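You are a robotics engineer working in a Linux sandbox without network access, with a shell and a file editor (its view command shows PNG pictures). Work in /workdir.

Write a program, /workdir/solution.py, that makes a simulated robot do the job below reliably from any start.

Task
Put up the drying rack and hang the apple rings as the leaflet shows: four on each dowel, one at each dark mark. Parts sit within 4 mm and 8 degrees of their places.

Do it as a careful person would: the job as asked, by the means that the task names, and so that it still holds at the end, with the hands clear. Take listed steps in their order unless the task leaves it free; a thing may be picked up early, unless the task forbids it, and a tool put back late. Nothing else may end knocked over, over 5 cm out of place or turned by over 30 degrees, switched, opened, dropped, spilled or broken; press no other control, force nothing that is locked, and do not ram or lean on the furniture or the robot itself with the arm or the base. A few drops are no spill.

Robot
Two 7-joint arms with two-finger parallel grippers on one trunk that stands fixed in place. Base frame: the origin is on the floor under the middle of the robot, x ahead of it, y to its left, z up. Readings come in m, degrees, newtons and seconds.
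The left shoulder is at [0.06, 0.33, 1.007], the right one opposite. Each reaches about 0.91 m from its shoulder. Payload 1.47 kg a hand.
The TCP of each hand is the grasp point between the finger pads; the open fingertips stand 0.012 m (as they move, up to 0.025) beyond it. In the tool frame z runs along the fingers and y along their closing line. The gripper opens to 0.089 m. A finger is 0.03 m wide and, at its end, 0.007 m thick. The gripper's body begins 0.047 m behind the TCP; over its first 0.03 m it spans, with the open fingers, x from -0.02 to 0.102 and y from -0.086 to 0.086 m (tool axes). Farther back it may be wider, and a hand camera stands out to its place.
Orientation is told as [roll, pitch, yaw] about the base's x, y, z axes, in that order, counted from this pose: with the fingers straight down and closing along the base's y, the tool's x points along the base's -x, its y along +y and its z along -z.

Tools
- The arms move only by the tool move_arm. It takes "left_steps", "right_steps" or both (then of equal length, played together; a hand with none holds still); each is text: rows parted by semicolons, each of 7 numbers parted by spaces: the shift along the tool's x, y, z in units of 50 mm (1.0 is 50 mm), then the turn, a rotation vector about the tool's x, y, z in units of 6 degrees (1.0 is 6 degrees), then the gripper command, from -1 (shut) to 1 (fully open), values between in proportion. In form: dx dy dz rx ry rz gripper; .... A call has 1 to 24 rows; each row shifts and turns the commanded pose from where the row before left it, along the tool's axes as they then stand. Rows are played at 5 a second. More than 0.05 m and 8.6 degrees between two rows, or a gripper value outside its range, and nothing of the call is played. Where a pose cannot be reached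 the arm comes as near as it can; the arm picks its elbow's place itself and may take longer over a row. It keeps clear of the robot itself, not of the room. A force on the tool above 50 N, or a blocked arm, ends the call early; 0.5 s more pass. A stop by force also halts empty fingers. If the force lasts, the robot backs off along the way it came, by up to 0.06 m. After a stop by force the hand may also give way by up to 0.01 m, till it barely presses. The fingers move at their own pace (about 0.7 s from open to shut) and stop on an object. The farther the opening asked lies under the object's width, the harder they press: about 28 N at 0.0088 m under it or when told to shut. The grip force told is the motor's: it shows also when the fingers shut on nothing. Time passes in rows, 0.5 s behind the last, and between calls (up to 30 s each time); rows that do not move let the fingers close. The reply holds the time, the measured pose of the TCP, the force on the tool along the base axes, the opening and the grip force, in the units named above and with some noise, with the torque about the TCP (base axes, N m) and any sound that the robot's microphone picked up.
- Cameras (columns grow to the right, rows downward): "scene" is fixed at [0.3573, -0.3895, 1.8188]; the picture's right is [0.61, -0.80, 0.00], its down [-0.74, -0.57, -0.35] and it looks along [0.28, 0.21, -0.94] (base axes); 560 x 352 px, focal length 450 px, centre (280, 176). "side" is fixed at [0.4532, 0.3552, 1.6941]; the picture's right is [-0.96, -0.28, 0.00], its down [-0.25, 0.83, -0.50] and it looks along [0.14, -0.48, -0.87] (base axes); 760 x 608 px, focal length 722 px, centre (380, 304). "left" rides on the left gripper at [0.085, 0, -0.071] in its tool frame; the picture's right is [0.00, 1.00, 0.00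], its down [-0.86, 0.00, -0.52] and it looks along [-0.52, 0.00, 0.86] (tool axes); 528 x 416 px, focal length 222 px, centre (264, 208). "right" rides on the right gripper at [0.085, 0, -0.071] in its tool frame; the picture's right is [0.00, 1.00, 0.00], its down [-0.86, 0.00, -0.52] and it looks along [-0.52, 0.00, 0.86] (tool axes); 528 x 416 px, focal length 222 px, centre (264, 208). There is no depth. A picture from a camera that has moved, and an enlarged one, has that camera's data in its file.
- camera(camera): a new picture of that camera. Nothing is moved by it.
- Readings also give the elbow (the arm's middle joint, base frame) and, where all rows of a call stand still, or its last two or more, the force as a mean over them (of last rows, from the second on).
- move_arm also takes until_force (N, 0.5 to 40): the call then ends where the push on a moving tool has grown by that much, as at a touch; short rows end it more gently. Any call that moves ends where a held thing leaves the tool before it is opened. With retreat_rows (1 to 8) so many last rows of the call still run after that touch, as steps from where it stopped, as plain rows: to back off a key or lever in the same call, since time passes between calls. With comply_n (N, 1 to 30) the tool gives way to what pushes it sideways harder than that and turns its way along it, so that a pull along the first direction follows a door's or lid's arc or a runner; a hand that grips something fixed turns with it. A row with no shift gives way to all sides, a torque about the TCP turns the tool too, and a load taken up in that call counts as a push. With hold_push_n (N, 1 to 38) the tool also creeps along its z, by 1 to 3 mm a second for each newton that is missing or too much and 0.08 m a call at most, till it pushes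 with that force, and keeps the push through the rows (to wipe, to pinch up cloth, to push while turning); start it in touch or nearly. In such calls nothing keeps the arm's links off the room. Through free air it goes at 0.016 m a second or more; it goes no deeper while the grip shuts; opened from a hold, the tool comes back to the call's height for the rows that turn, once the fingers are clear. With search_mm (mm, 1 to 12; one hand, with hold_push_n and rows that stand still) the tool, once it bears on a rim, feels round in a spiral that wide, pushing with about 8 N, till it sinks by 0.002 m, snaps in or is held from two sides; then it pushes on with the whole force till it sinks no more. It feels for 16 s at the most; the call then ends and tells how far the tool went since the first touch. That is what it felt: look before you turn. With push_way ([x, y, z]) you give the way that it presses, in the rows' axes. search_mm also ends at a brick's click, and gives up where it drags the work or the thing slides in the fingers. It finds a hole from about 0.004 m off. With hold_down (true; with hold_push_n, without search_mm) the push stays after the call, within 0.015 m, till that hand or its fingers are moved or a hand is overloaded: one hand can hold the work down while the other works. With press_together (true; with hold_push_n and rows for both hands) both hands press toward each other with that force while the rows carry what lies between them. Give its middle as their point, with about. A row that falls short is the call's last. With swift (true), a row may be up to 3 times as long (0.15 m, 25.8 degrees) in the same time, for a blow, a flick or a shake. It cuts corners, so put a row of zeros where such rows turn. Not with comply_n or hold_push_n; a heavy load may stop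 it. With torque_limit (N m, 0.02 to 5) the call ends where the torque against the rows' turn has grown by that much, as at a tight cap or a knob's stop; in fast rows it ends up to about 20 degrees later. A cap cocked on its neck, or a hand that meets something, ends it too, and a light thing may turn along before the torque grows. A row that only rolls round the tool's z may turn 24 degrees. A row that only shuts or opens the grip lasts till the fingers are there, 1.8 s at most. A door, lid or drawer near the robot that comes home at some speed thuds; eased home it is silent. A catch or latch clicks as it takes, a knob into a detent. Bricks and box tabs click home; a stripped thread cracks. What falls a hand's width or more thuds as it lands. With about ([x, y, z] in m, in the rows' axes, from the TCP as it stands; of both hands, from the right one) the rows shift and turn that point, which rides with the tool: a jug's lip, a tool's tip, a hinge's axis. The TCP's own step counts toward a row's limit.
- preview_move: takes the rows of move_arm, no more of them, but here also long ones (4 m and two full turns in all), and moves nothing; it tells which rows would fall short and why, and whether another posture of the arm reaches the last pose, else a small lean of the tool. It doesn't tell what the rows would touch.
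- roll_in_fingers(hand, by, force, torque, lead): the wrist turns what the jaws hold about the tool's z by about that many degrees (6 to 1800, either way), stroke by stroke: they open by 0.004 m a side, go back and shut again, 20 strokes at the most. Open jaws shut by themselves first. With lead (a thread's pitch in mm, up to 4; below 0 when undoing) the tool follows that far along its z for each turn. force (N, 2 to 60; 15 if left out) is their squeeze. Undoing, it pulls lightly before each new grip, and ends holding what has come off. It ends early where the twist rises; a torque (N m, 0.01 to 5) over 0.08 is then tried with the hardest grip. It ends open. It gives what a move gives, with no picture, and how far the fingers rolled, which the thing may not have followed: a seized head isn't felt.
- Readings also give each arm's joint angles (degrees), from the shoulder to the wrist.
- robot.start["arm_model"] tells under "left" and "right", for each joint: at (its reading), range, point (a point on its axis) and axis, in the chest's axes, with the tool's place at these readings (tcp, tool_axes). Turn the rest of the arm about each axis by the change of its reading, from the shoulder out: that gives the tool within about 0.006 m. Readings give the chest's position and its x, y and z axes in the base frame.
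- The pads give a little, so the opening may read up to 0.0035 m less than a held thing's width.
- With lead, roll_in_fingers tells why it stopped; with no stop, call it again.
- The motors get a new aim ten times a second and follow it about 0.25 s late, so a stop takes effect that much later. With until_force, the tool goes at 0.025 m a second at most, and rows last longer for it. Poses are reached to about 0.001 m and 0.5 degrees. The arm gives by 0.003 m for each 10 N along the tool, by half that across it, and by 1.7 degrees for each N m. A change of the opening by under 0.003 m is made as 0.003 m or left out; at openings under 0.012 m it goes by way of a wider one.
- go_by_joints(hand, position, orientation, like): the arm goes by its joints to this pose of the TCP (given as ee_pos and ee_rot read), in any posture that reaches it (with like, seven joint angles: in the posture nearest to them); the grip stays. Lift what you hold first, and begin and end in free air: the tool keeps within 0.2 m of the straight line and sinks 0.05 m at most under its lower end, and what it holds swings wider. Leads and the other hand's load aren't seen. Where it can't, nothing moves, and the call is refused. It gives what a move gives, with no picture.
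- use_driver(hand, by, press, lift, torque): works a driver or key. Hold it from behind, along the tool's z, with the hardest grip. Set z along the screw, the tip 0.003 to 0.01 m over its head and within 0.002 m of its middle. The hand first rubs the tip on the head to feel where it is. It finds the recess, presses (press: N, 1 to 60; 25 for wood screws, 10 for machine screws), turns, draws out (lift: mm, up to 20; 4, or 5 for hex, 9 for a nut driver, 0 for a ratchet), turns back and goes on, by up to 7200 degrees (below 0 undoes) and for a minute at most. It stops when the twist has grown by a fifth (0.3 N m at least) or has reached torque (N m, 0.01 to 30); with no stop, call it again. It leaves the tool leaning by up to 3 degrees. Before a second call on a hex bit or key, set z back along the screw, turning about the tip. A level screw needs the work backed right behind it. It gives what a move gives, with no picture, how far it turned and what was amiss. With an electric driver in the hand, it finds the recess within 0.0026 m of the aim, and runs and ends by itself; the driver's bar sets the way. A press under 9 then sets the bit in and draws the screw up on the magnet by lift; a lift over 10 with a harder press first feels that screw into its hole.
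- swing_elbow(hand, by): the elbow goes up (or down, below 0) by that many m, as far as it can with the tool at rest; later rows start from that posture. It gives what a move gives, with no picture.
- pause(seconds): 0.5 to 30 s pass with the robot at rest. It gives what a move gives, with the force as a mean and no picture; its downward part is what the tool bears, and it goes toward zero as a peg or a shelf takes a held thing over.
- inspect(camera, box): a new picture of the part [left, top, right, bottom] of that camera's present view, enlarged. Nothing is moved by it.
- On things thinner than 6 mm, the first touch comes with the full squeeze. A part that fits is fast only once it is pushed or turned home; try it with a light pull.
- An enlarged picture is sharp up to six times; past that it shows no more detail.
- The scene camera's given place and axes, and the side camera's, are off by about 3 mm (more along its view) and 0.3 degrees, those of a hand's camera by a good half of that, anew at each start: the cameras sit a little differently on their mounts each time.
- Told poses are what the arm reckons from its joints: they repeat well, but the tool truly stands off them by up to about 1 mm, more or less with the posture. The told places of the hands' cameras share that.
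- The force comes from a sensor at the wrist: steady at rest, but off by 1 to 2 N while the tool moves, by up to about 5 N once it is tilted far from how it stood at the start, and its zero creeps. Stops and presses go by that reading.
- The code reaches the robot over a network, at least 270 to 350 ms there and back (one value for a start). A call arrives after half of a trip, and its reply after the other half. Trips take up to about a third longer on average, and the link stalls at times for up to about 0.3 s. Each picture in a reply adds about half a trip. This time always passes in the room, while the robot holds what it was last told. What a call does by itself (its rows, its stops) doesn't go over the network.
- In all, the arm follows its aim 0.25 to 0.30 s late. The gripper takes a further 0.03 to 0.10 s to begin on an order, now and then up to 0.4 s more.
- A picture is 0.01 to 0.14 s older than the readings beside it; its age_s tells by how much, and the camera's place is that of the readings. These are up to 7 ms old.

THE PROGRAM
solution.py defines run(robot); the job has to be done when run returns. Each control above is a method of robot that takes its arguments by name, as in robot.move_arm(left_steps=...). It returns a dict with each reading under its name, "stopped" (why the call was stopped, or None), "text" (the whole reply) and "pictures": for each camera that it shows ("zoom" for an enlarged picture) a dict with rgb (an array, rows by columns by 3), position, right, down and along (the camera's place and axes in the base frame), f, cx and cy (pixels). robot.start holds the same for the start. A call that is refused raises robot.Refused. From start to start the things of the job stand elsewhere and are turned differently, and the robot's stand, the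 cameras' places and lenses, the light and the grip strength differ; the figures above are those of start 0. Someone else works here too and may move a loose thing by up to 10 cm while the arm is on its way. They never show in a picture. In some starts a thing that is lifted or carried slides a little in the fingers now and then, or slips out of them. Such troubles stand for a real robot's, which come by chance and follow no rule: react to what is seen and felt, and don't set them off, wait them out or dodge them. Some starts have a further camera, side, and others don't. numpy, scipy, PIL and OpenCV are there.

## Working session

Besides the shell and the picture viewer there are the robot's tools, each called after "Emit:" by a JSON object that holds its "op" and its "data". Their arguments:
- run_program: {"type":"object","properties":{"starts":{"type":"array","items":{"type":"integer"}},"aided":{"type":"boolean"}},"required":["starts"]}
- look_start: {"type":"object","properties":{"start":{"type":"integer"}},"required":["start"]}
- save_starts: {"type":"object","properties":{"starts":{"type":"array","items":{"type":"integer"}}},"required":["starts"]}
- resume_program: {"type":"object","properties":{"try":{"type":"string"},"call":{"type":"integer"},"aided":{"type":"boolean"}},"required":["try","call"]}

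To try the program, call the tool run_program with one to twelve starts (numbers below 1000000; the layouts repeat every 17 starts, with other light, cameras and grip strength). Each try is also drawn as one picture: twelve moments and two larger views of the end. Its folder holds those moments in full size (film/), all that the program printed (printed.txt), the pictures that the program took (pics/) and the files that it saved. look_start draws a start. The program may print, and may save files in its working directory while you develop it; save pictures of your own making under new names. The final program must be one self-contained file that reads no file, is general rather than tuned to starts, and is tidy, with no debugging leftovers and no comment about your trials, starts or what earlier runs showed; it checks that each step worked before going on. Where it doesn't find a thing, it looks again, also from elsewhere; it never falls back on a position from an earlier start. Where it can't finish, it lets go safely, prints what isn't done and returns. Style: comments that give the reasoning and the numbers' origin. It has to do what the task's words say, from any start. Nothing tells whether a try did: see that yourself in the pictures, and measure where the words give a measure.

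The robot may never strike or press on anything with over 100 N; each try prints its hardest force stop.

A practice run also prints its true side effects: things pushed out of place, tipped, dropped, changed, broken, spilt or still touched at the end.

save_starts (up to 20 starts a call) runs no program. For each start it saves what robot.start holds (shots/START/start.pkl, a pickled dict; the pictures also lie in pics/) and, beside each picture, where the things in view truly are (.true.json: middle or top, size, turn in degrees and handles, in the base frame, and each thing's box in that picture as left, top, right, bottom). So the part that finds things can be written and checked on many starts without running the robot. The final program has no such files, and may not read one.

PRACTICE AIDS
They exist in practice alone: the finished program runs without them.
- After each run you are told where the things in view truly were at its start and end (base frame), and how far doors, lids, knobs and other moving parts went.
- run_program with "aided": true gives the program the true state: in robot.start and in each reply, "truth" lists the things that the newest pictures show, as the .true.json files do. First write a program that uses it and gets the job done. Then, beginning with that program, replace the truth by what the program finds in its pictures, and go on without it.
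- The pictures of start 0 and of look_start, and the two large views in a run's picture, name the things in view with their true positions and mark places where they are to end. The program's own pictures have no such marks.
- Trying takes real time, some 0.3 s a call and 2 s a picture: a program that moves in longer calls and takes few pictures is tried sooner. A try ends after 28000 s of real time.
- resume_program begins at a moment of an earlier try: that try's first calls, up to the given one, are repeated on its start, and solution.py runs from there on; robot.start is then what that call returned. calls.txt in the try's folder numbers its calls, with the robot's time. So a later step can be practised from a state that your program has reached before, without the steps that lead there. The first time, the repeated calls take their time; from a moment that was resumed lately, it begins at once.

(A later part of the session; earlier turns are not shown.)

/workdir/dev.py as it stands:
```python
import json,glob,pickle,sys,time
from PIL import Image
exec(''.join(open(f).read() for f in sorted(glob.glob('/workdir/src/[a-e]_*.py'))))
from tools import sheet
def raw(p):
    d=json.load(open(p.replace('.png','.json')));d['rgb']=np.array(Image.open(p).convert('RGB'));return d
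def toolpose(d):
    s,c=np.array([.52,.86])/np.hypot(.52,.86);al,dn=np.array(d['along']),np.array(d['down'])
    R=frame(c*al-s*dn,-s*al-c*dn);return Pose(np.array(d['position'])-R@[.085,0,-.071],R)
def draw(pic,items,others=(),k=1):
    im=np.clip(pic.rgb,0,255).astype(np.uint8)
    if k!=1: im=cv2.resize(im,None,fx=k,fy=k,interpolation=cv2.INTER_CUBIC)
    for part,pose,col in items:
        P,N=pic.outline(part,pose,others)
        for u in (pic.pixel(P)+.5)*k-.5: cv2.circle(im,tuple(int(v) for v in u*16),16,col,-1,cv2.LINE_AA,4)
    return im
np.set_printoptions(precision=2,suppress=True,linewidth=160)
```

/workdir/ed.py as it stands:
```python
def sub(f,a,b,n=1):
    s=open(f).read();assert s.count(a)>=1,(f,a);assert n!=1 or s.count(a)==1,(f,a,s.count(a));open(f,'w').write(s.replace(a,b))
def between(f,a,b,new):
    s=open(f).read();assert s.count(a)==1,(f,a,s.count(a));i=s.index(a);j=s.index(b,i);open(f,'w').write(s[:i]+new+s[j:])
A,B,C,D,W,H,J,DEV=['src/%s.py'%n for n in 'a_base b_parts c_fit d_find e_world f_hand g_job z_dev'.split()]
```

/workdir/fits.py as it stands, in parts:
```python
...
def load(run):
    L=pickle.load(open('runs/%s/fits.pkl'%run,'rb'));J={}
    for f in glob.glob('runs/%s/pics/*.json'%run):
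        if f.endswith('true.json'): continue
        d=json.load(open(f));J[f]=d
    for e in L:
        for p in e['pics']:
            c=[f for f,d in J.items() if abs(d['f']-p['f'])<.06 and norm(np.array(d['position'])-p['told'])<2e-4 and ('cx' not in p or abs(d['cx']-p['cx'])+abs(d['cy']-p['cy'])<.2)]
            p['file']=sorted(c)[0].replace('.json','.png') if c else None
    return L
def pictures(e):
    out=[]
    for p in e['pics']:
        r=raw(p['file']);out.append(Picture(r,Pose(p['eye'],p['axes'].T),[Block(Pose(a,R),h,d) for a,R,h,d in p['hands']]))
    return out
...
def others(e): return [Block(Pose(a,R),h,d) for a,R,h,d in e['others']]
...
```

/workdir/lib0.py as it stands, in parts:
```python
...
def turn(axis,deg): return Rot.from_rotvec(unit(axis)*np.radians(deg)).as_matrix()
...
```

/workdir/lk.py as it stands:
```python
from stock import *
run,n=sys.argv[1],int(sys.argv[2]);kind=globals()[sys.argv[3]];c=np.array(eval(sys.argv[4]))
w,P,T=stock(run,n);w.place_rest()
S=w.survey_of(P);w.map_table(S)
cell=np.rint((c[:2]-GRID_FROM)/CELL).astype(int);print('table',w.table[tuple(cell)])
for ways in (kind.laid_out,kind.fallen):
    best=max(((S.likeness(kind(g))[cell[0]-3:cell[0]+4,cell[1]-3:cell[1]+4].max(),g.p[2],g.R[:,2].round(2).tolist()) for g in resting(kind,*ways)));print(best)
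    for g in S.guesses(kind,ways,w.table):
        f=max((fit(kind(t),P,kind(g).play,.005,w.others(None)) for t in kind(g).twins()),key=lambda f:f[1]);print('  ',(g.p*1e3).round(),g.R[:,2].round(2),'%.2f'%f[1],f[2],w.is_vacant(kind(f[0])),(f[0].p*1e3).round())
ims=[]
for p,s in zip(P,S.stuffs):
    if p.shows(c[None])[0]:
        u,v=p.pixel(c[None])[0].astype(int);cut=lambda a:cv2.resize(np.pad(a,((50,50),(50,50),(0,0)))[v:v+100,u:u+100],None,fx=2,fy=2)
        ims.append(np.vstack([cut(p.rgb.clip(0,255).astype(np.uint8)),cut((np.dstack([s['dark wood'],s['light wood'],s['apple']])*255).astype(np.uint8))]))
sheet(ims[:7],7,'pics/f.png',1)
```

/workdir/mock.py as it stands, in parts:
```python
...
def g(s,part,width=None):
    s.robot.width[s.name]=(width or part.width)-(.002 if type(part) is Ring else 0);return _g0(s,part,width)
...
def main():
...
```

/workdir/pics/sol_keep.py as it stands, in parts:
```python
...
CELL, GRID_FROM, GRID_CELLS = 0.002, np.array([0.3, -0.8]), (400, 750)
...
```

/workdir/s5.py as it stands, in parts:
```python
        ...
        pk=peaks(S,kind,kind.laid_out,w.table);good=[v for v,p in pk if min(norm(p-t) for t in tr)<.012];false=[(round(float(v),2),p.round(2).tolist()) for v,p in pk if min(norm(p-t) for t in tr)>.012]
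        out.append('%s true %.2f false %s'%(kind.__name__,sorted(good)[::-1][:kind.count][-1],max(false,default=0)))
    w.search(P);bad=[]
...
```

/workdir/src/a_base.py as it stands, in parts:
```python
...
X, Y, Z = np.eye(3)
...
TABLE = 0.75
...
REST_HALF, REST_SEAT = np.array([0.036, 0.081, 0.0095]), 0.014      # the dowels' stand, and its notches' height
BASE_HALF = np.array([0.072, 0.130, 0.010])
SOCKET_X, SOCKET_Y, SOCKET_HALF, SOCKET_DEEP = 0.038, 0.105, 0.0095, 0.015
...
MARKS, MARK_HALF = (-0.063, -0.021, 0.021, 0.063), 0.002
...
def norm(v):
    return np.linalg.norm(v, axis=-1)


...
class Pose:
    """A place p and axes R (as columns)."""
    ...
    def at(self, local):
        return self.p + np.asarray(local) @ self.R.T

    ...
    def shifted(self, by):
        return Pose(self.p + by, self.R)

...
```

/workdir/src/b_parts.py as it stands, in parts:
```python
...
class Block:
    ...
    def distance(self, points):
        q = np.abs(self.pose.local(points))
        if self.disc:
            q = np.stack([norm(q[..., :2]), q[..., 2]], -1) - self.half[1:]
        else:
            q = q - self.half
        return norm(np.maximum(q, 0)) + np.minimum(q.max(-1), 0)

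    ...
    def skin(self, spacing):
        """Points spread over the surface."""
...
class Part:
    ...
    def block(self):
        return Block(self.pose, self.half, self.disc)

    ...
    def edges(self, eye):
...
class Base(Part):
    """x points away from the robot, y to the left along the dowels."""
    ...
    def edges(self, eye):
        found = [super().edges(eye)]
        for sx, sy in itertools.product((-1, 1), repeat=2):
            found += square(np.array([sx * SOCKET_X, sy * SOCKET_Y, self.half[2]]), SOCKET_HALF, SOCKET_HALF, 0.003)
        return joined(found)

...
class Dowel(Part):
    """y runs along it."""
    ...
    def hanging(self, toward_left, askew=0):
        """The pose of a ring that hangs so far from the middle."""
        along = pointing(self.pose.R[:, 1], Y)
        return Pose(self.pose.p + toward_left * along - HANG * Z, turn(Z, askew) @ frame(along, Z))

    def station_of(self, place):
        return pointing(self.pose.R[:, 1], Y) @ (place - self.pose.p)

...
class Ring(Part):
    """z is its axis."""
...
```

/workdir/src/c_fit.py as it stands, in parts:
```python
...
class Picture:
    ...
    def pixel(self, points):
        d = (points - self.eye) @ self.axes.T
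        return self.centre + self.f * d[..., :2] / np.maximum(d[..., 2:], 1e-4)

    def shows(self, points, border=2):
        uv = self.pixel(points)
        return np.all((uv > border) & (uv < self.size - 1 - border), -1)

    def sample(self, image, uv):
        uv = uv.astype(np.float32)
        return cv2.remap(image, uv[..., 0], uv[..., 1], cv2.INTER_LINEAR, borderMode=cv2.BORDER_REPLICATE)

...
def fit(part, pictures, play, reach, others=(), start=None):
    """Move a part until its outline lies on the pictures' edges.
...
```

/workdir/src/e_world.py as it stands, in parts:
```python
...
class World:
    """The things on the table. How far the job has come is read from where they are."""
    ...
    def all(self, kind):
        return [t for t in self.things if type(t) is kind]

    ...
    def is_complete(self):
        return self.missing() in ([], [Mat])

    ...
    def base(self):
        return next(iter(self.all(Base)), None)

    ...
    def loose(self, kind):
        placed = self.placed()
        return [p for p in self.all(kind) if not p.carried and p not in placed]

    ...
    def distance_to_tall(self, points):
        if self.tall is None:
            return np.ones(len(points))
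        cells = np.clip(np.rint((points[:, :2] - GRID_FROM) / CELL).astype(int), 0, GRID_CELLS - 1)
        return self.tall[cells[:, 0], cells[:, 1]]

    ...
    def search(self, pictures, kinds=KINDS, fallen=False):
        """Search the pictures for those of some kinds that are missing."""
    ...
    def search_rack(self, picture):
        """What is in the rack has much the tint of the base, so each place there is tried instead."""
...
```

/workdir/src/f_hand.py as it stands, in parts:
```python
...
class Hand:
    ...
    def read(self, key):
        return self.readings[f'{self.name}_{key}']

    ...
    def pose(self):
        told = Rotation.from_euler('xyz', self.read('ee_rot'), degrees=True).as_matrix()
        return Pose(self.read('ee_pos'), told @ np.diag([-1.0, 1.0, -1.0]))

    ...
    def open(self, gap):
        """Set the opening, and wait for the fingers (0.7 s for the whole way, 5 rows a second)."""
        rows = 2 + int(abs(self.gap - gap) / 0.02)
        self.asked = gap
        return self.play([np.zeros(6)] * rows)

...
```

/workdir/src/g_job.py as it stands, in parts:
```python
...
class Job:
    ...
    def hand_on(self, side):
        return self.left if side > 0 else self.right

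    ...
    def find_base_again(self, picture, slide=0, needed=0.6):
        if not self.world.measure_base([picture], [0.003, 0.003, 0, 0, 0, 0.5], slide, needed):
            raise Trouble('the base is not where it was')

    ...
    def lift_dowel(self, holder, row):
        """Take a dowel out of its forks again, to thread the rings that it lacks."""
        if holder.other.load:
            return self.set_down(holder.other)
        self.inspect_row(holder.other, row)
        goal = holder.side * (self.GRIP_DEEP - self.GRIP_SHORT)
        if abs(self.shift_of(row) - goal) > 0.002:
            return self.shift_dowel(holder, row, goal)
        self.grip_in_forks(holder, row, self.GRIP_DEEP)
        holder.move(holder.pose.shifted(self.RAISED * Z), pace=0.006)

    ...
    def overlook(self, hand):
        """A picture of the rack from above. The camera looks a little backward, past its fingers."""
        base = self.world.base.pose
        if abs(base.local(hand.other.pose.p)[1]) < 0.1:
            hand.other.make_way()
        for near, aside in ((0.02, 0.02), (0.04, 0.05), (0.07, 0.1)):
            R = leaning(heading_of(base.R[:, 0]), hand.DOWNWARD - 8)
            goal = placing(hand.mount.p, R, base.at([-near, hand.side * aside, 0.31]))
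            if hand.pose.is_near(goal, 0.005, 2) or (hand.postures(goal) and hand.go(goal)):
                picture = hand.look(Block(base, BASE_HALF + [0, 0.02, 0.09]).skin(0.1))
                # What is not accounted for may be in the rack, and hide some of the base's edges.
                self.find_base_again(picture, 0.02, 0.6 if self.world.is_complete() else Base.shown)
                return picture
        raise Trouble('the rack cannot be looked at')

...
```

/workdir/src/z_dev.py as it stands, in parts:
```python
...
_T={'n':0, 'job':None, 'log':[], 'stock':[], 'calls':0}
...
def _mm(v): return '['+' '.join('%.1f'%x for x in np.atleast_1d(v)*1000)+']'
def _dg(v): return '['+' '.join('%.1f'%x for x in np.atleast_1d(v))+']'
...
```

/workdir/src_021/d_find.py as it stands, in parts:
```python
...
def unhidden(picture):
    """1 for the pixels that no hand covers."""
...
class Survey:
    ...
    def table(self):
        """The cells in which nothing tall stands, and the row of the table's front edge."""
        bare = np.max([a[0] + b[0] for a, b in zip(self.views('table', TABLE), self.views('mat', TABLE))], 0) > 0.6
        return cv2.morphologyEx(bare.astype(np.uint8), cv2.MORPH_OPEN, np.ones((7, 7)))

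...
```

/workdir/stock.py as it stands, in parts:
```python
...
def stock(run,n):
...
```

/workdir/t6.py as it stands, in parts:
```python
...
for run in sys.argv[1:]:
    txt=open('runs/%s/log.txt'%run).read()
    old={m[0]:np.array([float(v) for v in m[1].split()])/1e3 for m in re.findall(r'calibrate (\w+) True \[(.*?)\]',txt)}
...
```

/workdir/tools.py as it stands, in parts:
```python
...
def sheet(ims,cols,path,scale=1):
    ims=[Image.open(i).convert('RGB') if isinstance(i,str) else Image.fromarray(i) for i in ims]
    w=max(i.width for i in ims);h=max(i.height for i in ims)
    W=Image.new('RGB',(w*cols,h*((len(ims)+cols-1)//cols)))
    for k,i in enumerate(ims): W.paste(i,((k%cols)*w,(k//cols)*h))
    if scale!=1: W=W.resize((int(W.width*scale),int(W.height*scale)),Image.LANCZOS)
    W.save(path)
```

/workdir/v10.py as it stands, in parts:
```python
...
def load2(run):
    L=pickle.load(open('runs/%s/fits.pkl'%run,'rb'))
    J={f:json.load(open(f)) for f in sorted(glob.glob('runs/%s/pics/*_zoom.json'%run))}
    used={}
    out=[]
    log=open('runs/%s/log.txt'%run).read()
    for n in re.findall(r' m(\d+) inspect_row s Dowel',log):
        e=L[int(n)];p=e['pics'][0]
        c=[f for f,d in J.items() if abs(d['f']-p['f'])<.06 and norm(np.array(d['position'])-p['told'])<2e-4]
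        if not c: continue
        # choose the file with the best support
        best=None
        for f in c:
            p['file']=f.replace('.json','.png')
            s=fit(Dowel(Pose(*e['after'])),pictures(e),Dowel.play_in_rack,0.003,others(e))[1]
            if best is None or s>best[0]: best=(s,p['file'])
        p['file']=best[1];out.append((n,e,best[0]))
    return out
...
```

```bash
cd /workdir && cat > fits2.py <<'EOF'
# fits with the right picture files (chosen by best support among the candidates)
from fits import *
import re
def load2(run,pattern):
    L=pickle.load(open('runs/%s/fits.pkl'%run,'rb'))
    J={f:json.load(open(f)) for f in sorted(glob.glob('runs/%s/pics/*_zoom.json'%run))}
    log=open('runs/%s/log.txt'%run).read()
    for n in re.findall(r' m(\d+) '+pattern,log):
        e=L[int(n)];ok=True
        for i,p in enumerate(e['pics']):
            c=[f for f,d in J.items() if abs(d['f']-p['f'])<.06 and norm(np.array(d['position'])-p['told'])<2e-4 and abs(d['cx']-p['cx'])+abs(d['cy']-p['cy'])<.2]
            if not c: ok=False;break
            def sup(f):
                p['file']=f.replace('.json','.png')
                return fit(globals()[e['kind']](Pose(*e['after'])),pictures(dict(pics=[p])),[1e-4]*3+[0]*3,0.002,others(e))[1]
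            p['file']=(max(c,key=sup) if len(c)>1 else c[0]).replace('.json','.png')
        if ok: yield int(n),e
EOF
cat > v11.py <<'EOF'
# hung ring: support where it is, and where it is not
from fits2 import *
for run in sys.argv[1:]:
    run=run.replace('runs/','')
    for n,e in load2(run,'(?:look_at_hung_ring|inspect_row) s Ring'):
        if e['who']=='inspect_row' and n%3: continue
        P=pictures(e);O=others(e);pose=Pose(*e['after'])
        D=min((b for b in O if np.allclose(b.half,Dowel.half)),key=lambda b:b.distance(pose.p));d=Dowel(D.pose);st=d.station_of(pose.p)
        out=[]
        for off in (-0.021,-0.012,0.012,0.021):
            res=[fit(Ring(d.hanging(st+off+by,a)),P,Ring.play_in_rack,0.005,O) for by in (0,-0.005,0.005) for a in (0,-10,10,-20,20)]
            res=[r for r in res if abs(d.station_of(r[0].p)-st)>0.004 and r[2]>=25 and all(not b.disc or norm(b.pose.p-r[0].p)>0.004 for b in O)]
            out.append(max([r[1] for r in res]+[0]))
        print(run,n,e['who'],'true %.2f'%e['support'],'wrong',*['%.2f'%o for o in out],flush=True)
EOF
(python v11.py runs/045_start{130,58,127} > /tmp/a.txt &  python v11.py runs/045_start{51,133,136} > /tmp/b.txt; wait); cat /tmp/a.txt /tmp/b.txt > /tmp/c.txt; wc -l /tmp/c.txt; awk '{print $5}' /tmp/c.txt | sort -n | head -12 | xargs; for k in 7 8 9 10; do awk -v k=$k '{print $k}' /tmp/c.txt | sort -rn | head -12 | xargs; done
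```

```text
120 /tmp/c.txt
0.60 0.64 0.65 0.66 0.67 0.67 0.67 0.67 0.68 0.70 0.71 0.71
0.56 0.54 0.53 0.48 0.47 0.46 0.46 0.45 0.42 0.42 0.42 0.42
0.58 0.56 0.51 0.50 0.45 0.43 0.43 0.42 0.42 0.42 0.41 0.41
0.55 0.55 0.53 0.52 0.51 0.49 0.48 0.46 0.46 0.45 0.44 0.44
0.56 0.53 0.53 0.47 0.46 0.46 0.43 0.43 0.43 0.42 0.42 0.42
```

```bash
cd /workdir && cat > v12.py <<'EOF'
# search_rack from nothing but the base, on overlook pictures
from fits2 import *
import os
if os.environ.get('RING'): Ring.shown_in_rack=float(os.environ['RING'])
for run in sys.argv[1:]:
    run=run.replace('runs/','')
    E=list(load2(run,'inspect_row s Dowel'))
    for n,e in (E[0],E[-3],E[-1]):
        P=pictures(e);O=others(e)+[Dowel(Pose(*e['after'])).block()]
        w=World();w.things=[Base([b for b in O if np.allclose(b.half,BASE_HALF)][0].pose)]
        w.search_rack(P[0])
        out=[]
        for k in (Post,Dowel,Ring):
            true=[b.pose.p for b in O if np.allclose(b.half,k.half) and b.pose.p[2]>.79]
            got=[t.pose.p for t in w.all(k)]
            hit=sum(any(norm(t-g)<.004 for g in got) for t in true)
            out.append('%s %d/%d false %d'%(k.__name__,hit,len(true),len(got)-hit))
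        print(run,n,*out,flush=True)
EOF
(python v12.py runs/045_start{130,58,127,128,129} > /tmp/a.txt &  python v12.py runs/045_start{51,133,136,131,132} > /tmp/b.txt; wait); cat /tmp/a.txt /tmp/b.txt
```

```text
045_start130 44 Post 2/4 false 0 Dowel 1/1 false 0 Ring 3/4 false 0
045_start130 105 Post 3/4 false 0 Dowel 1/2 false 1 Ring 8/8 false 0
045_start130 117 Post 3/4 false 0 Dowel 1/2 false 1 Ring 8/8 false 0
045_start58 50 Post 3/4 false 0 Dowel 1/1 false 0 Ring 4/4 false 0
045_start58 114 Post 2/4 false 0 Dowel 2/2 false 0 Ring 7/8 false 0
045_start58 127 Post 1/4 false 0 Dowel 2/2 false 0 Ring 7/8 false 0
045_start127 42 Post 3/4 false 0 Dowel 1/1 false 0 Ring 4/4 false 0
045_start127 98 Post 4/4 false 0 Dowel 2/2 false 0 Ring 8/8 false 0
045_start127 110 Post 4/4 false 0 Dowel 2/2 false 0 Ring 8/8 false 0
045_start128 42 Post 3/4 false 0 Dowel 0/1 false 1 Ring 4/4 false 0
045_start128 84 Post 2/4 false 0 Dowel 2/2 false 0 Ring 8/8 false 0
045_start128 96 Post 2/4 false 0 Dowel 2/2 false 0 Ring 8/8 false 0
045_start129 42 Post 2/4 false 0 Dowel 1/1 false 0 Ring 4/4 false 0
045_start129 100 Post 2/4 false 0 Dowel 2/2 false 0 Ring 8/8 false 0
045_start129 112 Post 2/4 false 0 Dowel 2/2 false 0 Ring 7/8 false 0
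045_start51 42 Post 2/4 false 0 Dowel 1/1 false 0 Ring 4/4 false 0
045_start51 100 Post 4/4 false 0 Dowel 2/2 false 0 Ring 8/8 false 0
045_start51 112 Post 4/4 false 0 Dowel 2/2 false 0 Ring 8/8 false 0
045_start133 42 Post 4/4 false 0 Dowel 0/1 false 1 Ring 4/4 false 0
045_start133 98 Post 4/4 false 0 Dowel 1/2 false 1 Ring 8/8 false 0
045_start133 110 Post 4/4 false 0 Dowel 2/2 false 0 Ring 8/8 false 0
045_start136 43 Post 3/4 false 0 Dowel 0/1 false 1 Ring 4/4 false 0
045_start136 110 Post 4/4 false 0 Dowel 1/2 false 1 Ring 8/8 false 0
045_start136 122 Post 3/4 false 0 Dowel 2/2 false 0 Ring 8/8 false 0
045_start131 44 Post 2/4 false 0 Dowel 0/1 false 1 Ring 3/4 false 0
045_start131 87 Post 2/4 false 0 Dowel 1/2 false 1 Ring 4/8 false 0
045_start131 99 Post 2/4 false 0 Dowel 1/2 false 1 Ring 8/8 false 0
045_start132 42 Post 2/4 false 0 Dowel 1/1 false 0 Ring 4/4 false 0
045_start132 84 Post 3/4 false 0 Dowel 2/2 false 0 Ring 8/8 false 0
045_start132 96 Post 3/4 false 0 Dowel 2/2 false 0 Ring 8/8 false 0
```

```bash
cd /workdir && python lk.py 045_start135 10 Ring "[0.832,-0.068,0.778]"
```

```text
table 1
(np.float32(0.2799161), np.float64(0.7585), [0.0, 0.0, 1.0])
   [846. -64. 758.] [0. 0. 1.] 0.16 1190 True [849. -64. 756.]
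(np.float32(0.31717405), np.float64(0.7745), [0.0, 0.0, 1.0])
   [842. -70. 774.] [0. 0. 1.] 0.20 1167 True [842. -67. 774.]
   [830. -50. 799.] [0.81 0.47 0.34] 0.30 786 True [834. -53. 792.]
```

View /workdir/pics/f.png

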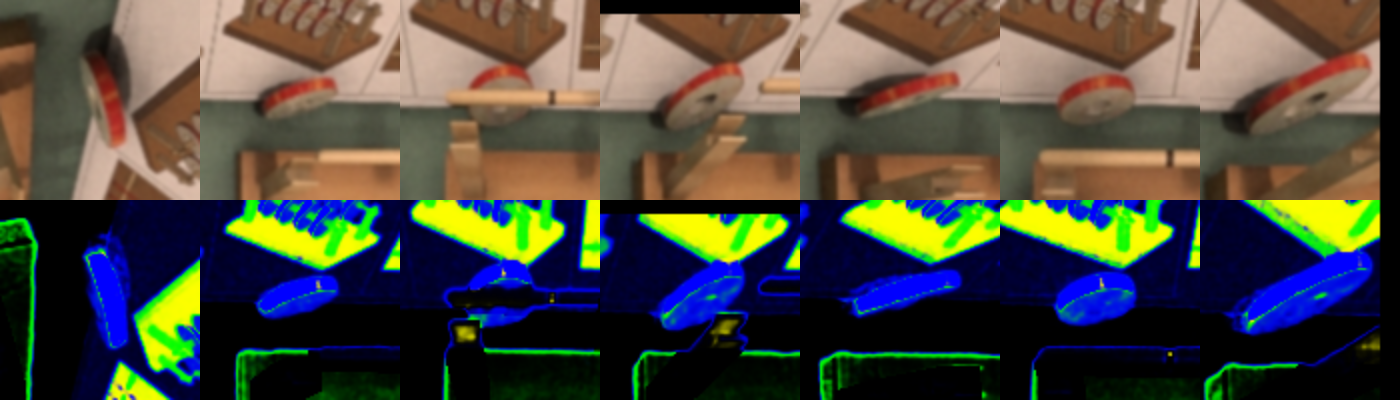

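```bash
cd /workdir
cat > v13.py <<'EOF'
# plane sweep for the leaflet
from stock import *
from scipy.optimize import minimize
for run in sys.argv[1:]:
    w,P,T=stock(run,1);w.search(P,[Base]);b=w.base.pose.p
    def plane(x,t,yaw): return Pose([x,b[1],TABLE],turn(Z,yaw)@turn(Y,t))
    u,v=np.meshgrid(np.arange(-.17,.17,.002),np.arange(.01,.13,.002))
    loc=np.stack([0*u,u,v],-1)
    M=[unhidden(p,p.hands,4) for p in P]
    def score(a):
        pts=plane(*a).at(loc);ims=[]
        for p,m in zip(P,M):
            uv=p.pixel(pts);ok=p.shows(pts)&(p.sample(m,uv)>.5);g=p.sample(p.rgb.mean(2),uv);g=g-cv2.GaussianBlur(g,(0,0),4);ims.append((g,cv2.erode(ok.astype(np.uint8),np.ones((9,9)))>0))
        s=n=0
        for (a1,o1),(a2,o2) in itertools.combinations(ims,2):
            o=o1&o2
            if o.sum()>500: s+=np.corrcoef(a1[o],a2[o])[0,1]*o.sum();n+=o.sum()
        return -s/max(n,1)
    best=min(((b[0]+dx,t,0) for dx in (.115,.123,.131) for t in range(0,55,5)),key=score)
    r=minimize(lambda a:score([a[0]/1000,a[1],a[2]]),[best[0]*1000,best[1],0],method='Nelder-Mead',options=dict(xatol=.2,fatol=1e-3,initial_simplex=np.array([best[0]*1000,best[1],0])+np.vstack([np.zeros(3),2*np.eye(3)])))
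    print(run,'base',b.round(3),'foot-base %.1f tilt %.1f yaw %.1f ncc %.2f'%(r.x[0]-b[0]*1000,r.x[1],r.x[2],-r.fun),flush=True)
    if run==sys.argv[1]:
        u,v=np.meshgrid(np.arange(.3,-.3,-.001),np.arange(.33,-.02,-.001));pts=plane(r.x[0]/1000,*r.x[1:]).at(np.stack([0*u,u,v],-1))
        sheet([(p.sample(p.rgb,p.pixel(pts))*p.shows(pts)[...,None]).clip(0,255).astype(np.uint8) for p in P[:4]],2,'pics/f.png',1)
EOF
python v13.py 045_start135 045_start127 045_start131 045_start133 045_start134
```

```text
045_start135 base [ 0.72 -0.15  0.76] foot-base 111.3 tilt 31.8 yaw -0.4 ncc 0.92
045_start127 base [ 0.72 -0.04  0.76] foot-base 122.6 tilt 30.0 yaw 0.1 ncc 0.88
045_start131 base [ 0.72 -0.15  0.76] foot-base 123.7 tilt 29.3 yaw 0.8 ncc 0.94
045_start133 base [ 0.74 -0.01  0.76] foot-base 104.4 tilt 30.1 yaw 0.3 ncc 0.93
045_start134 base [ 0.72 -0.14  0.76] foot-base 114.1 tilt 29.8 yaw -0.4 ncc 0.89
```

View /workdir/pics/f.png

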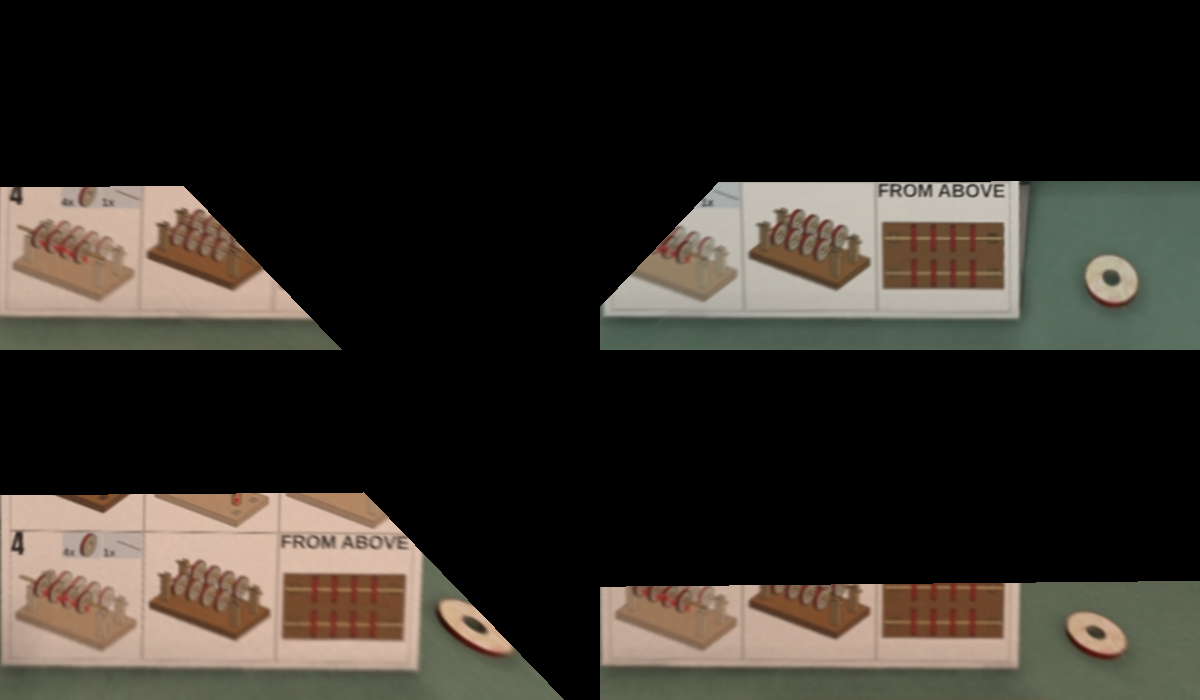

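```bash
cd /workdir && cat mock.py; cat v8.py
```

```text
import sys,pickle,json,glob,time,traceback,os
exec(''.join(open(f).read() for f in sorted(glob.glob('/workdir/src/[a-z]_*.py')) if 'inject' not in f))
NOISE=float(os.environ.get('NOISE',0));rng=np.random.default_rng(int(os.environ.get('SEED',0)))
class Fake:
    class Refused(Exception): pass
    def __init__(s,k):
        s.start=pickle.load(open('shots/%d/start.pkl'%k,'rb'));s.st={k:v for k,v in s.start.items() if k not in('pictures','arm_model')}
        s.arm={n:Arm(s.start,n) for n in('left','right')};s.q={n:np.array(s.start[n+'_joint angles']) for n in s.arm};s.rng={n:[] for n in s.arm};s.calls=0
        s.pose={n:s.arm[n].forward(s.q[n])[0] for n in s.arm};s.width={};s.k=k
    def reply(s,stopped=None):
        s.calls+=1;s.st['time']+=.9
        for n in s.arm:
            P=s.pose[n];s.st[n+'_ee_pos']=P.p.tolist();s.st[n+'_ee_rot']=Rotation.from_matrix(P.R@np.diag([-1.,1,-1])).as_euler('xyz',degrees=True).tolist()
            s.st[n+'_joint angles']=s.q[n].tolist();s.st[n+'_elbow']=s.arm[n].forward(s.q[n])[1][3].tolist();s.rng[n].append(s.q[n])
        return dict(s.st,text='',stopped=stopped)
    def move_arm(s,left_steps=None,right_steps=None,**k):
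        for n,t in(('left',left_steps),('right',right_steps)):
            if t:
                rows=[[float(v) for v in r.split()] for r in t.split(';')];assert len(rows)<=24
                for r in rows:
                    assert norm(np.array(r[:3]))<=1 and norm(np.array(r[3:6]))*6<=8.6,r
                    s.pose[n]=s.pose[n]*Pose(np.array(r[:3])*.05,turn_by(np.array(r[3:6])*6));q=s.arm[n].solve(s.pose[n],s.q[n]);s.st['time']+=.2
                    if q is None: _say('MOCK: out of reach',n,s.pose[n].p,s.q[n].round())
                    else: s.q[n]=q
                    h=_T['job'].hand_on(1 if n=='left' else -1)
                    if k.get('until_force') and type(h.held) in (Post,Ring):
                        P=s.pose[n]*h.load[h.held];z=P.p[2]-np.abs(P.R[2])@h.held.half
                        if z<(.7555 if norm(s.pose[n].p-h.world.middle)<.17 else .751): return s.reply('the force on the tool changed by as much as was asked')
                s.st[n+'_finger_gap']=max((r[6]+1)*.0444,s.width.get(n,0));s.st[n+'_grasp_force']=5
        return s.reply()
    def swing_elbow(s,hand,by):
        A=s.arm[hand];q=s.q[hand]
        for i in range(200):
            t,p,a=A.forward(q);J=np.vstack([np.cross(a,t.p-p).T,a.T]);n=np.linalg.svd(J)[2][-1]
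            c=[A.solve(s.pose[hand],q+d*n) for d in(2,-2)];c=[x for x in c if x is not None]
            b=max(c,key=lambda x:A.forward(x)[1][3][2])
            if A.forward(b)[1][3][2]<=p[3][2]+1e-5:break
            q=b
        s.q[hand]=q;_say('swung',q.round());return s.reply()
    def go_by_joints(s,hand,position,orientation,like):
        s.q[hand]=np.array(like);s.pose[hand]=s.arm[hand].forward(s.q[hand])[0];s.st['time']+=3;return s.reply()
Hand.look=lambda s,p=None:None
Hand.calibrate=lambda s:True
World.in_sight=lambda *a:True
Job.sight_tip=lambda *a:True
def jiggle(part,play):
    d=rng.normal(size=6)*np.array(play)*.3*NOISE;part.pose=part.pose*Pose(d[:3],turn_by(d[3:]));return True
World.measure=lambda s,part,pics,play,*a,**k:jiggle(part,np.minimum(play,[.002]*3+[4]*3)*(.2 if type(part) in(Base,Dowel) else 1))
World.seek=lambda s,part,pics,g,play,*a,**k:jiggle(part,np.minimum(play,[.002]*3+[4]*3))
def stock(s,pictures,kinds=None,fallen=False):
    if s.things: return
    w=pickle.load(open('pics/world%d.pkl'%_T['job'].robot.k,'rb'))
    s.things=[globals()[n](Pose(p,R)) for n,p,R in w['things']];s.rest=[Block(Pose(p,R),h) for p,R,h in w['rest']];s.tall,s.table=w['tall'],w['table'];s.middle=s.base.pose.p
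    if os.environ.get('FALL'):
        g=np.random.default_rng(_T['job'].robot.k+100*int(os.environ['FALL']))
        for side in SIDES:
            p=sorted(s.all(Post),key=lambda p:-side*p.pose.p[1])[g.integers(2)];p0=p.pose.p
            for _ in range(200):
                a=g.uniform(-180,180);R=turn(Z,a)@turn(Y,90)@turn(Z,90*g.integers(2));p.pose=Pose(np.r_[p0[:2]+g.normal(size=2)*.015+.05*R[:2,2],.759],R);P=p.block().skin(.005)
                if P[:,0].min()>.495 and min(b.distance(P).min() for b in s.others(p)+s.rest+[m.block() for m in s.all(Mat)])>.003: break
            else: p.pose=Pose(p0)
            _say('FELL',side,_mm(p.pose.p),round(a))
        _T['job'].work_on_row=lambda *a:setattr(_T['job'],'checked',True)
    if os.environ.get('RIM'):
        g=np.random.default_rng(_T['job'].robot.k+100*int(os.environ['RIM']))
        for side in SIDES:
            p=sorted(s.all(Ring),key=lambda p:-side*p.pose.p[1])[3]
            p0=p.pose
            for _ in range(200):
                p.pose=Pose(s.base.pose.at([g.normal()*.03,side*.21+g.normal()*.02,0])*[1,1,0]+.785*Z,turn(Z,g.normal()*25)@turn(X,90));P=p.block().skin(.005)
                if min(b.distance(P).min() for b in s.others(p))>.005: break
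            else: p.pose=p0
            _say('RIM',side,_mm(p.pose.p))
World.search=stock;World.drop_moved=World.search_rack=lambda *a:None
_g0,_r0=Hand.grasp,Hand.release
def g(s,part,width=None):
    s.robot.width[s.name]=(width or part.width)-(.002 if type(part) is Ring else 0);return _g0(s,part,width)
def r(s,gap):
    s.robot.width[s.name]=0;return _r0(s,gap)
Hand.grasp,Hand.release=g,r
_lw=Hand.go_low
def lw(s,goal,then,pace):
    z=max(s.pose.p[2],goal.p[2]);n=len(s.robot.rng[s.name]);w=_lw(s,goal,then,pace)
    if type(s.held) is Post and w:
        F=np.array([(s.arm.forward(q)[0]*s.load[s.held]).p for q in s.robot.rng[s.name][n:]]);hi=F[F[:,2]>.793+.02]
        if len(hi) and s.pose.p[0]>.66: _say('   HIGHX %d'%(1e3*hi[:,0].min()))
    if s.load: _say('   low_way',type(s.held).__name__,None if not w else 'rise %d'%max(0,1e3*(max(s.arm.forward(q)[0].p[2] for q in s.robot.rng[s.name][n:])-z)))
    return w
Hand.go_low=lw
_ch=Hand.choose
def ch(s,options,gap,load=None):
    t=time.time();o=_ch(s,options,gap,load);who=sys._getframe(1).f_code.co_name
    if who=='onward': return o
    if who=='threading' and sys._getframe(2).f_code.co_name=='onward': return o
    if o:
        a,b=s.room(o[1],gap,o.part,load);_say('   choose cost %.1f room %.1f height %.1f cpu %.1f'%(o[0],a.min()*1e3,b.min()*1e3,time.time()-t),who)
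    else: _say('   choose NONE',who,'cpu %.1f'%(time.time()-t))
    return o
Hand.choose=ch
def main():
    import io,contextlib
    for k in map(int,sys.argv[1:]):
        robot=Fake(k);buf=io.StringIO();t=time.time();msg='ok';_T['once']=set()
        with contextlib.redirect_stdout(buf):
            try: _run(robot)
            except Exception: msg=traceback.format_exc()[-900:]
        L=buf.getvalue();open('pics/mock%d.txt'%k,'w').write(L)
        print(k,'cpu %.0f sim %.0f calls %d'%(time.time()-t,robot.st['time'],robot.calls),'swingfail',L.count('swing failed'),'rise',sorted(int(l.split()[-1]) for l in L.split('\n') if 'rise' in l and not l.endswith(' 0')),'noway',sum('low_way' in l and 'None' in l for l in L.split('\n')),'MOCK',L.count('MOCK'),'elb',[int(max(abs(robot.arm[n].forward(q)[1][3][1]) for q in robot.rng[n][4:])*1000) for n in robot.arm],'fetch',L.count('> fetch'),'highx',*[l.split()[-1] for l in L.split('\n') if 'HIGHX' in l],msg,*[l[6:] for l in L.split('\n') if 'TROUBLE' in l or ('not done' in l and not os.environ.get('FALL'))][:3])
if __name__=='__main__': main()
# last ring of a row stranded near the leaflet: how often can it be taken, and by which grip?
import os,sys,copy,io,contextlib
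exec(open('mock.py').read().replace("if __name__=='__main__': main()",""))
N=int(os.environ.get('N',6));_tk=Job.take_ring
def tk(s,hand,mark):
    if mark==MARKS[3] and not hasattr(s,'done%d'%hand.side):
        setattr(s,'done%d'%hand.side,1);w=s.world;g=np.random.default_rng(s.robot.k*2+hand.side+1000+int(os.environ.get('SEED',0)))
        for i in range(N):
            j=copy.deepcopy(s);_T['job']=j;h=j.hand_on(hand.side);w=j.world
            ring=min(w.loose(Ring),key=lambda r:-hand.side*r.pose.p[1]);up=i%2
            for _ in range(999):
                xy=w.middle+[g.uniform(.05,.13),hand.side*g.uniform(.13,.23),0]
                ring.pose=Pose(np.r_[xy[:2],TABLE+.0288],turn(Z,g.normal()*20)@turn(X,90)) if up else Pose(np.r_[xy[:2],TABLE+.0045])
                if not up: w.ground(ring)
                P=ring.block().skin(.005);d=w.distance_to_tall(P).min()
                if min(b.distance(P).min() for b in w.others(ring))>.002 and 0<d<.008 and (not up or min(m.block().distance(P).min() for m in w.all(Mat))>0): break
            else: continue
            at=ring.pose.p-w.middle;buf=io.StringIO();t=time.time()
            with contextlib.redirect_stdout(buf):
                try:
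                    r=_tk(j,h,mark) or _tk(j,h,mark) or 'TWICE'
                except Trouble as e: r=str(e)
            L=buf.getvalue();OUT.append('%d %+d %s %s %s %s %.0fs'%(s.robot.k,hand.side,'rim ' if up else 'flat',_mm(at[:2]),'wall' if 'wall_grips' in L else 'any' if 'any_grips' in L else 'direct',r,time.time()-t))
        _T['job']=s
    return _tk(s,hand,mark)
Job.take_ring=tk;OUT=[]
main();print('\n'.join(OUT))
```

```bash
cd /workdir && cp -r src src_045 && python - <<'EOF'
from ed import *
sub(J, """                # What is not accounted for may be in the rack, and hide some of the base's edges.
                self.find_base_again(picture, 0.02, 0.6 if self.world.is_complete() else Base.shown)
""", """                self.find_base_again(picture, 0.1, Base.shown)      # parts and shadows hide much of its outline
""")
sub(W, """        cells = np.clip(np.rint((points[:, :2] - GRID_FROM) / CELL).astype(int), 0, GRID_CELLS - 1)
""", """        # The leaflet behind the rack leans back, so higher up there is more room than the plan shows.
        behind = np.maximum(points[:, 0] - self.middle[0], 0) * (np.abs(points[:, 1] - self.middle[1]) < 0.33)
        plan = points[:, :2] - np.outer(np.minimum(LEAFLET_SLOPE * (points[:, 2] - TABLE), behind), X[:2])
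        cells = np.clip(np.rint((plan - GRID_FROM) / CELL).astype(int), 0, GRID_CELLS - 1)
""")
sub(A, """BASE_HALF = np.array""", """LEAFLET_SLOPE = 0.5                 # it leans back by 30 degrees (0.58), less a margin
BASE_HALF = np.array""")
EOF
cat > v14.py <<'EOF'
# last ring of a row stranded upright at the leaflet: how often can it be taken, and by which grip?
import os,sys,copy,io,contextlib
exec(open('mock.py').read().replace("if __name__=='__main__': main()",""))
N=int(os.environ.get('N',5));_tk=Job.take_ring
def leaflet_foot(w,y):
    col=w.table[:,int(round((y-GRID_FROM[1])/CELL))];i=int((w.middle[0]-GRID_FROM[0])/CELL)
    j=i+np.argmin(col[i:]);return GRID_FROM[0]+j*CELL
def strand(w,ring,g,side):
    for _ in range(999):
        y=w.middle[1]+side*g.uniform(.02,.22);foot=leaflet_foot(w,y)
        if foot>w.middle[0]+.14: continue
        kind=g.choice(['lean','lean','edge','flat'])
        if kind=='lean': R=turn(Z,g.normal()*20)@turn(Y,90+g.uniform(5,32))
        elif kind=='edge': R=turn(Z,90+g.normal()*25)@turn(Y,90)
        else: R=np.eye(3)
        ring.pose=Pose([0,y,0],R);P=ring.block().skin(.005);ring.pose=ring.pose.shifted((TABLE-P[:,2].min())*Z);P=ring.block().skin(.005)
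        ring.pose=ring.pose.shifted((foot+.577*(P[:,2]-TABLE)-P[:,0]).min()*X)
        if kind=='flat':
            ring.pose=ring.pose.shifted(-.001*X)
            if w.base.block().distance(ring.block().skin(.005)).min()<0:
                if abs(y-w.middle[1])>.12: continue
                R=turn(Y,22);ring.pose=Pose([foot-.0295,y,TABLE+.0155],R);kind='prop'
        P=ring.block().skin(.005)
        if min(b.distance(P).min() for b in w.others(ring)+[m.block() for m in w.all(Mat)])>(-.004 if kind=='prop' else 0): return kind
def tk(s,hand,mark):
    if mark==MARKS[3] and not hasattr(s,'done%d'%hand.side):
        setattr(s,'done%d'%hand.side,1);w=s.world;g=np.random.default_rng(s.robot.k*2+hand.side+1000+int(os.environ.get('SEED',0)))
        for i in range(N):
            j=copy.deepcopy(s);_T['job']=j;h=j.hand_on(hand.side);w=j.world
            ring=min(w.loose(Ring),key=lambda r:-hand.side*r.pose.p[1])
            w.things=[t for t in w.things if t is ring or t not in w.loose(Ring)]
            kind=strand(w,ring,g,hand.side)
            if not kind: continue
            at=ring.pose.p-w.middle;buf=io.StringIO();t=time.time();ax=ring.pose.R[:,2]
            with contextlib.redirect_stdout(buf):
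                try:
                    r=_tk(j,h,mark) or _tk(j,h,mark) or 'TWICE'
                except Trouble as e: r=str(e)
            L=buf.getvalue();F=[l.split()[4] for l in L.split('\n') if '> fetch' in l]
            OUT.append('%d %+d %s %s %s %s %s %.0fs'%(s.robot.k,hand.side,kind,_mm(at[:2]),_dg(ax*10),F[-1] if F else 'direct',r,time.time()-t));print(OUT[-1],file=sys.stderr,flush=True)
        _T['job']=s
    return _tk(s,hand,mark)
Job.take_ring=tk;OUT=[]
if __name__=='__main__': main()
EOF
(timeout 560 python v14.py 0 2 16 > /tmp/a.txt 2>&1 & timeout 560 python v14.py 8 11 14 > /tmp/b.txt 2>&1; wait); cat /tmp/a.txt /tmp/b.txt | cut -c1-140
```

```text
0 +1 lean [118.9 57.5] [9.1 4.1 -1.2] any_grips no ring can be taken 6s
0 +1 lean [122.6 60.2] [9.6 -2.3 -1.6] any_grips no ring can be taken 6s
0 +1 edge [107.5 56.0] [-0.4 10.0 0.0] any_grips no ring can be taken 8s
0 +1 lean [120.3 173.0] [9.0 3.9 -1.9] any_grips no ring can be taken 5s
0 +1 lean [122.8 92.1] [9.9 -0.9 -1.2] any_grips no ring can be taken 5s
0 -1 lean [116.5 -175.8] [6.8 -5.9 -4.3] direct True 3s
0 -1 lean [123.1 -54.2] [9.7 -1.8 -1.5] any_grips no ring can be taken 7s
0 -1 edge [108.4 -142.2] [4.8 8.8 0.0] wall_grips True 6s
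0 -1 lean [128.7 -142.4] [9.5 -0.4 -3.1] any_grips no ring can be taken 6s
0 -1 edge [107.3 -77.8] [2.7 9.6 0.0] any_grips no ring can be taken 7s
2 +1 flat [101.7 36.4] [0.0 0.0 10.0] any_grips no ring can be taken 14s
2 +1 flat [101.7 77.5] [0.0 0.0 10.0] any_grips no ring can be taken 12s
2 +1 flat [101.7 147.7] [0.0 0.0 10.0] wall_grips True 6s
2 +1 flat [101.7 52.4] [0.0 0.0 10.0] any_grips no ring can be taken 15s
2 +1 edge [114.7 119.4] [2.7 9.6 0.0] any_grips no ring can be taken 9s
2 -1 edge [116.8 -57.6] [5.8 8.1 0.0] any_grips no ring can be taken 6s
2 -1 lean [139.4 -152.2] [9.1 -0.2 -4.2] any_grips True 4s
2 -1 edge [114.6 -88.1] [-2.4 9.7 0.0] any_grips no ring can be taken 7s
2 -1 edge [114.6 -161.3] [-1.9 9.8 0.0] any_grips no ring can be taken 6s
2 -1 edge [118.3 -48.1] [-6.8 7.3 0.0] any_grips no ring can be taken 9s
16 +1 lean [129.6 185.6] [8.7 3.1 -3.7] any_grips True 3s
16 +1 lean [131.9 197.2] [9.6 1.2 -2.7] any_grips True 3s
16 +1 edge [112.3 62.5] [-1.1 9.9 0.0] any_grips no ring can be taken 9s
16 +1 edge [112.6 134.9] [-0.0 10.0 0.0] any_grips no ring can be taken 7s
16 +1 lean [128.7 28.3] [9.8 1.3 -1.5] any_grips no ring can be taken 6s
16 -1 lean [130.5 -59.7] [9.7 1.3 -2.2] any_grips no ring can be taken 7s
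16 -1 edge [116.7 -21.8] [7.2 6.9 0.0] any_grips no ring can be taken 7s
16 -1 prop [99.7 -51.2] [3.7 0.0 9.3] any_grips no ring can be taken 16s
16 -1 lean [138.9 -37.5] [8.7 0.2 -4.9] any_grips no ring can be taken 10s
16 -1 lean [137.1 -59.7] [8.5 0.7 -5.2] any_grips no ring can be taken 11s
0 cpu 105 sim 600 calls 278 swingfail 0 rise [] noway 1 MOCK 0 elb [388, 446] fetch 0 highx 737 735 ok
2 cpu 121 sim 626 calls 282 swingfail 0 rise [] noway 0 MOCK 0 elb [374, 367] fetch 0 highx 730 728 ok
16 cpu 120 sim 613 calls 281 swingfail 0 rise [] noway 0 MOCK 0 elb [361, 475] fetch 0 highx 729 729 ok
8 +1 edge [116.2 184.3] [-4.3 9.0 0.0] wall_grips True 4s
8 +1 flat [102.6 33.7] [0.0 0.0 10.0] any_grips no ring can be taken 15s
8 +1 edge [116.4 103.3] [-4.6 8.9 0.0] any_grips no ring can be taken 6s
8 +1 edge [115.6 83.0] [0.6 10.0 0.0] any_grips no ring can be taken 7s
8 +1 lean [129.7 80.5] [9.0 -3.7 -2.4] any_grips no ring can be taken 6s
8 -1 lean [131.4 -92.0] [9.9 1.0 -1.3] any_grips no ring can be taken 6s
8 -1 edge [115.6 -26.1] [-0.6 10.0 0.0] any_grips no ring can be taken 8s
8 -1 lean [128.5 -90.3] [8.7 -4.3 -2.4] any_grips no ring can be taken 10s
8 -1 edge [115.8 -71.3] [-0.2 10.0 0.0] any_grips no ring can be taken 8s
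8 -1 lean [127.1 -208.5] [7.6 5.1 -4.0] any_grips True 4s
11 +1 edge [101.7 87.8] [-1.8 9.8 0.0] any_grips no ring can be taken 7s
11 +1 flat [90.9 169.4] [0.0 0.0 10.0] any_grips True 3s
11 +1 edge [106.5 184.6] [6.2 7.8 0.0] any_grips no ring can be taken 4s
11 +1 lean [117.8 73.5] [8.2 -3.6 -4.4] any_grips no ring can be taken 5s
11 +1 edge [101.8 94.7] [-2.8 9.6 0.0] any_grips no ring can be taken 8s
11 -1 lean [112.2 -94.9] [8.7 4.8 -1.4] any_grips no ring can be taken 9s
11 -1 lean [119.9 -54.9] [8.7 -2.9 -4.1] any_grips no ring can be taken 10s
11 -1 lean [110.2 -135.1] [6.5 -6.1 -4.4] any_grips no ring can be taken 8s
11 -1 lean [126.8 -31.8] [8.6 -0.7 -5.1] any_grips no ring can be taken 13s
11 -1 lean [124.0 -125.1] [8.9 -1.5 -4.2] any_grips no ring can be taken 7s
14 +1 lean [112.8 187.4] [9.6 2.1 -1.7] any_grips True 3s
14 +1 prop [84.2 93.7] [3.7 0.0 9.3] any_grips no ring can be taken 9s
14 +1 lean [112.9 118.1] [8.1 -3.6 -4.6] any_grips no ring can be taken 5s
14 +1 lean [113.7 194.1] [9.8 -0.7 -1.6] wall_grips True 8s
14 +1 lean [108.2 202.4] [8.2 -5.1 -2.6] any_grips True 4s
14 -1 lean [108.5 -25.6] [9.3 -3.6 -0.9] any_grips no ring can be taken 9s
14 -1 edge [100.6 -91.9] [6.9 7.3 0.0] any_grips no ring can be taken 7s
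14 -1 lean [120.5 -28.3] [9.2 0.5 -3.9] any_grips no ring can be taken 9s
14 -1 lean [117.4 -67.1] [8.8 2.1 -4.2] any_grips no ring can be taken 8s
14 -1 edge [98.2 -54.1] [5.1 8.6 0.0] any_grips no ring can be taken 7s
8 cpu 114 sim 601 calls 275 swingfail 0 rise [] noway 0 MOCK 0 elb [388, 411] fetch 0 highx 721 735 ok
11 cpu 115 sim 604 calls 276 swingfail 0 rise [] noway 0 MOCK 0 elb [376, 406] fetch 0 highx 741 665 754 679 ok
14 cpu 103 sim 603 calls 277 swingfail 0 rise [] noway 0 MOCK 0 elb [399, 369] fetch 0 highx 756 636 758 656 ok
```

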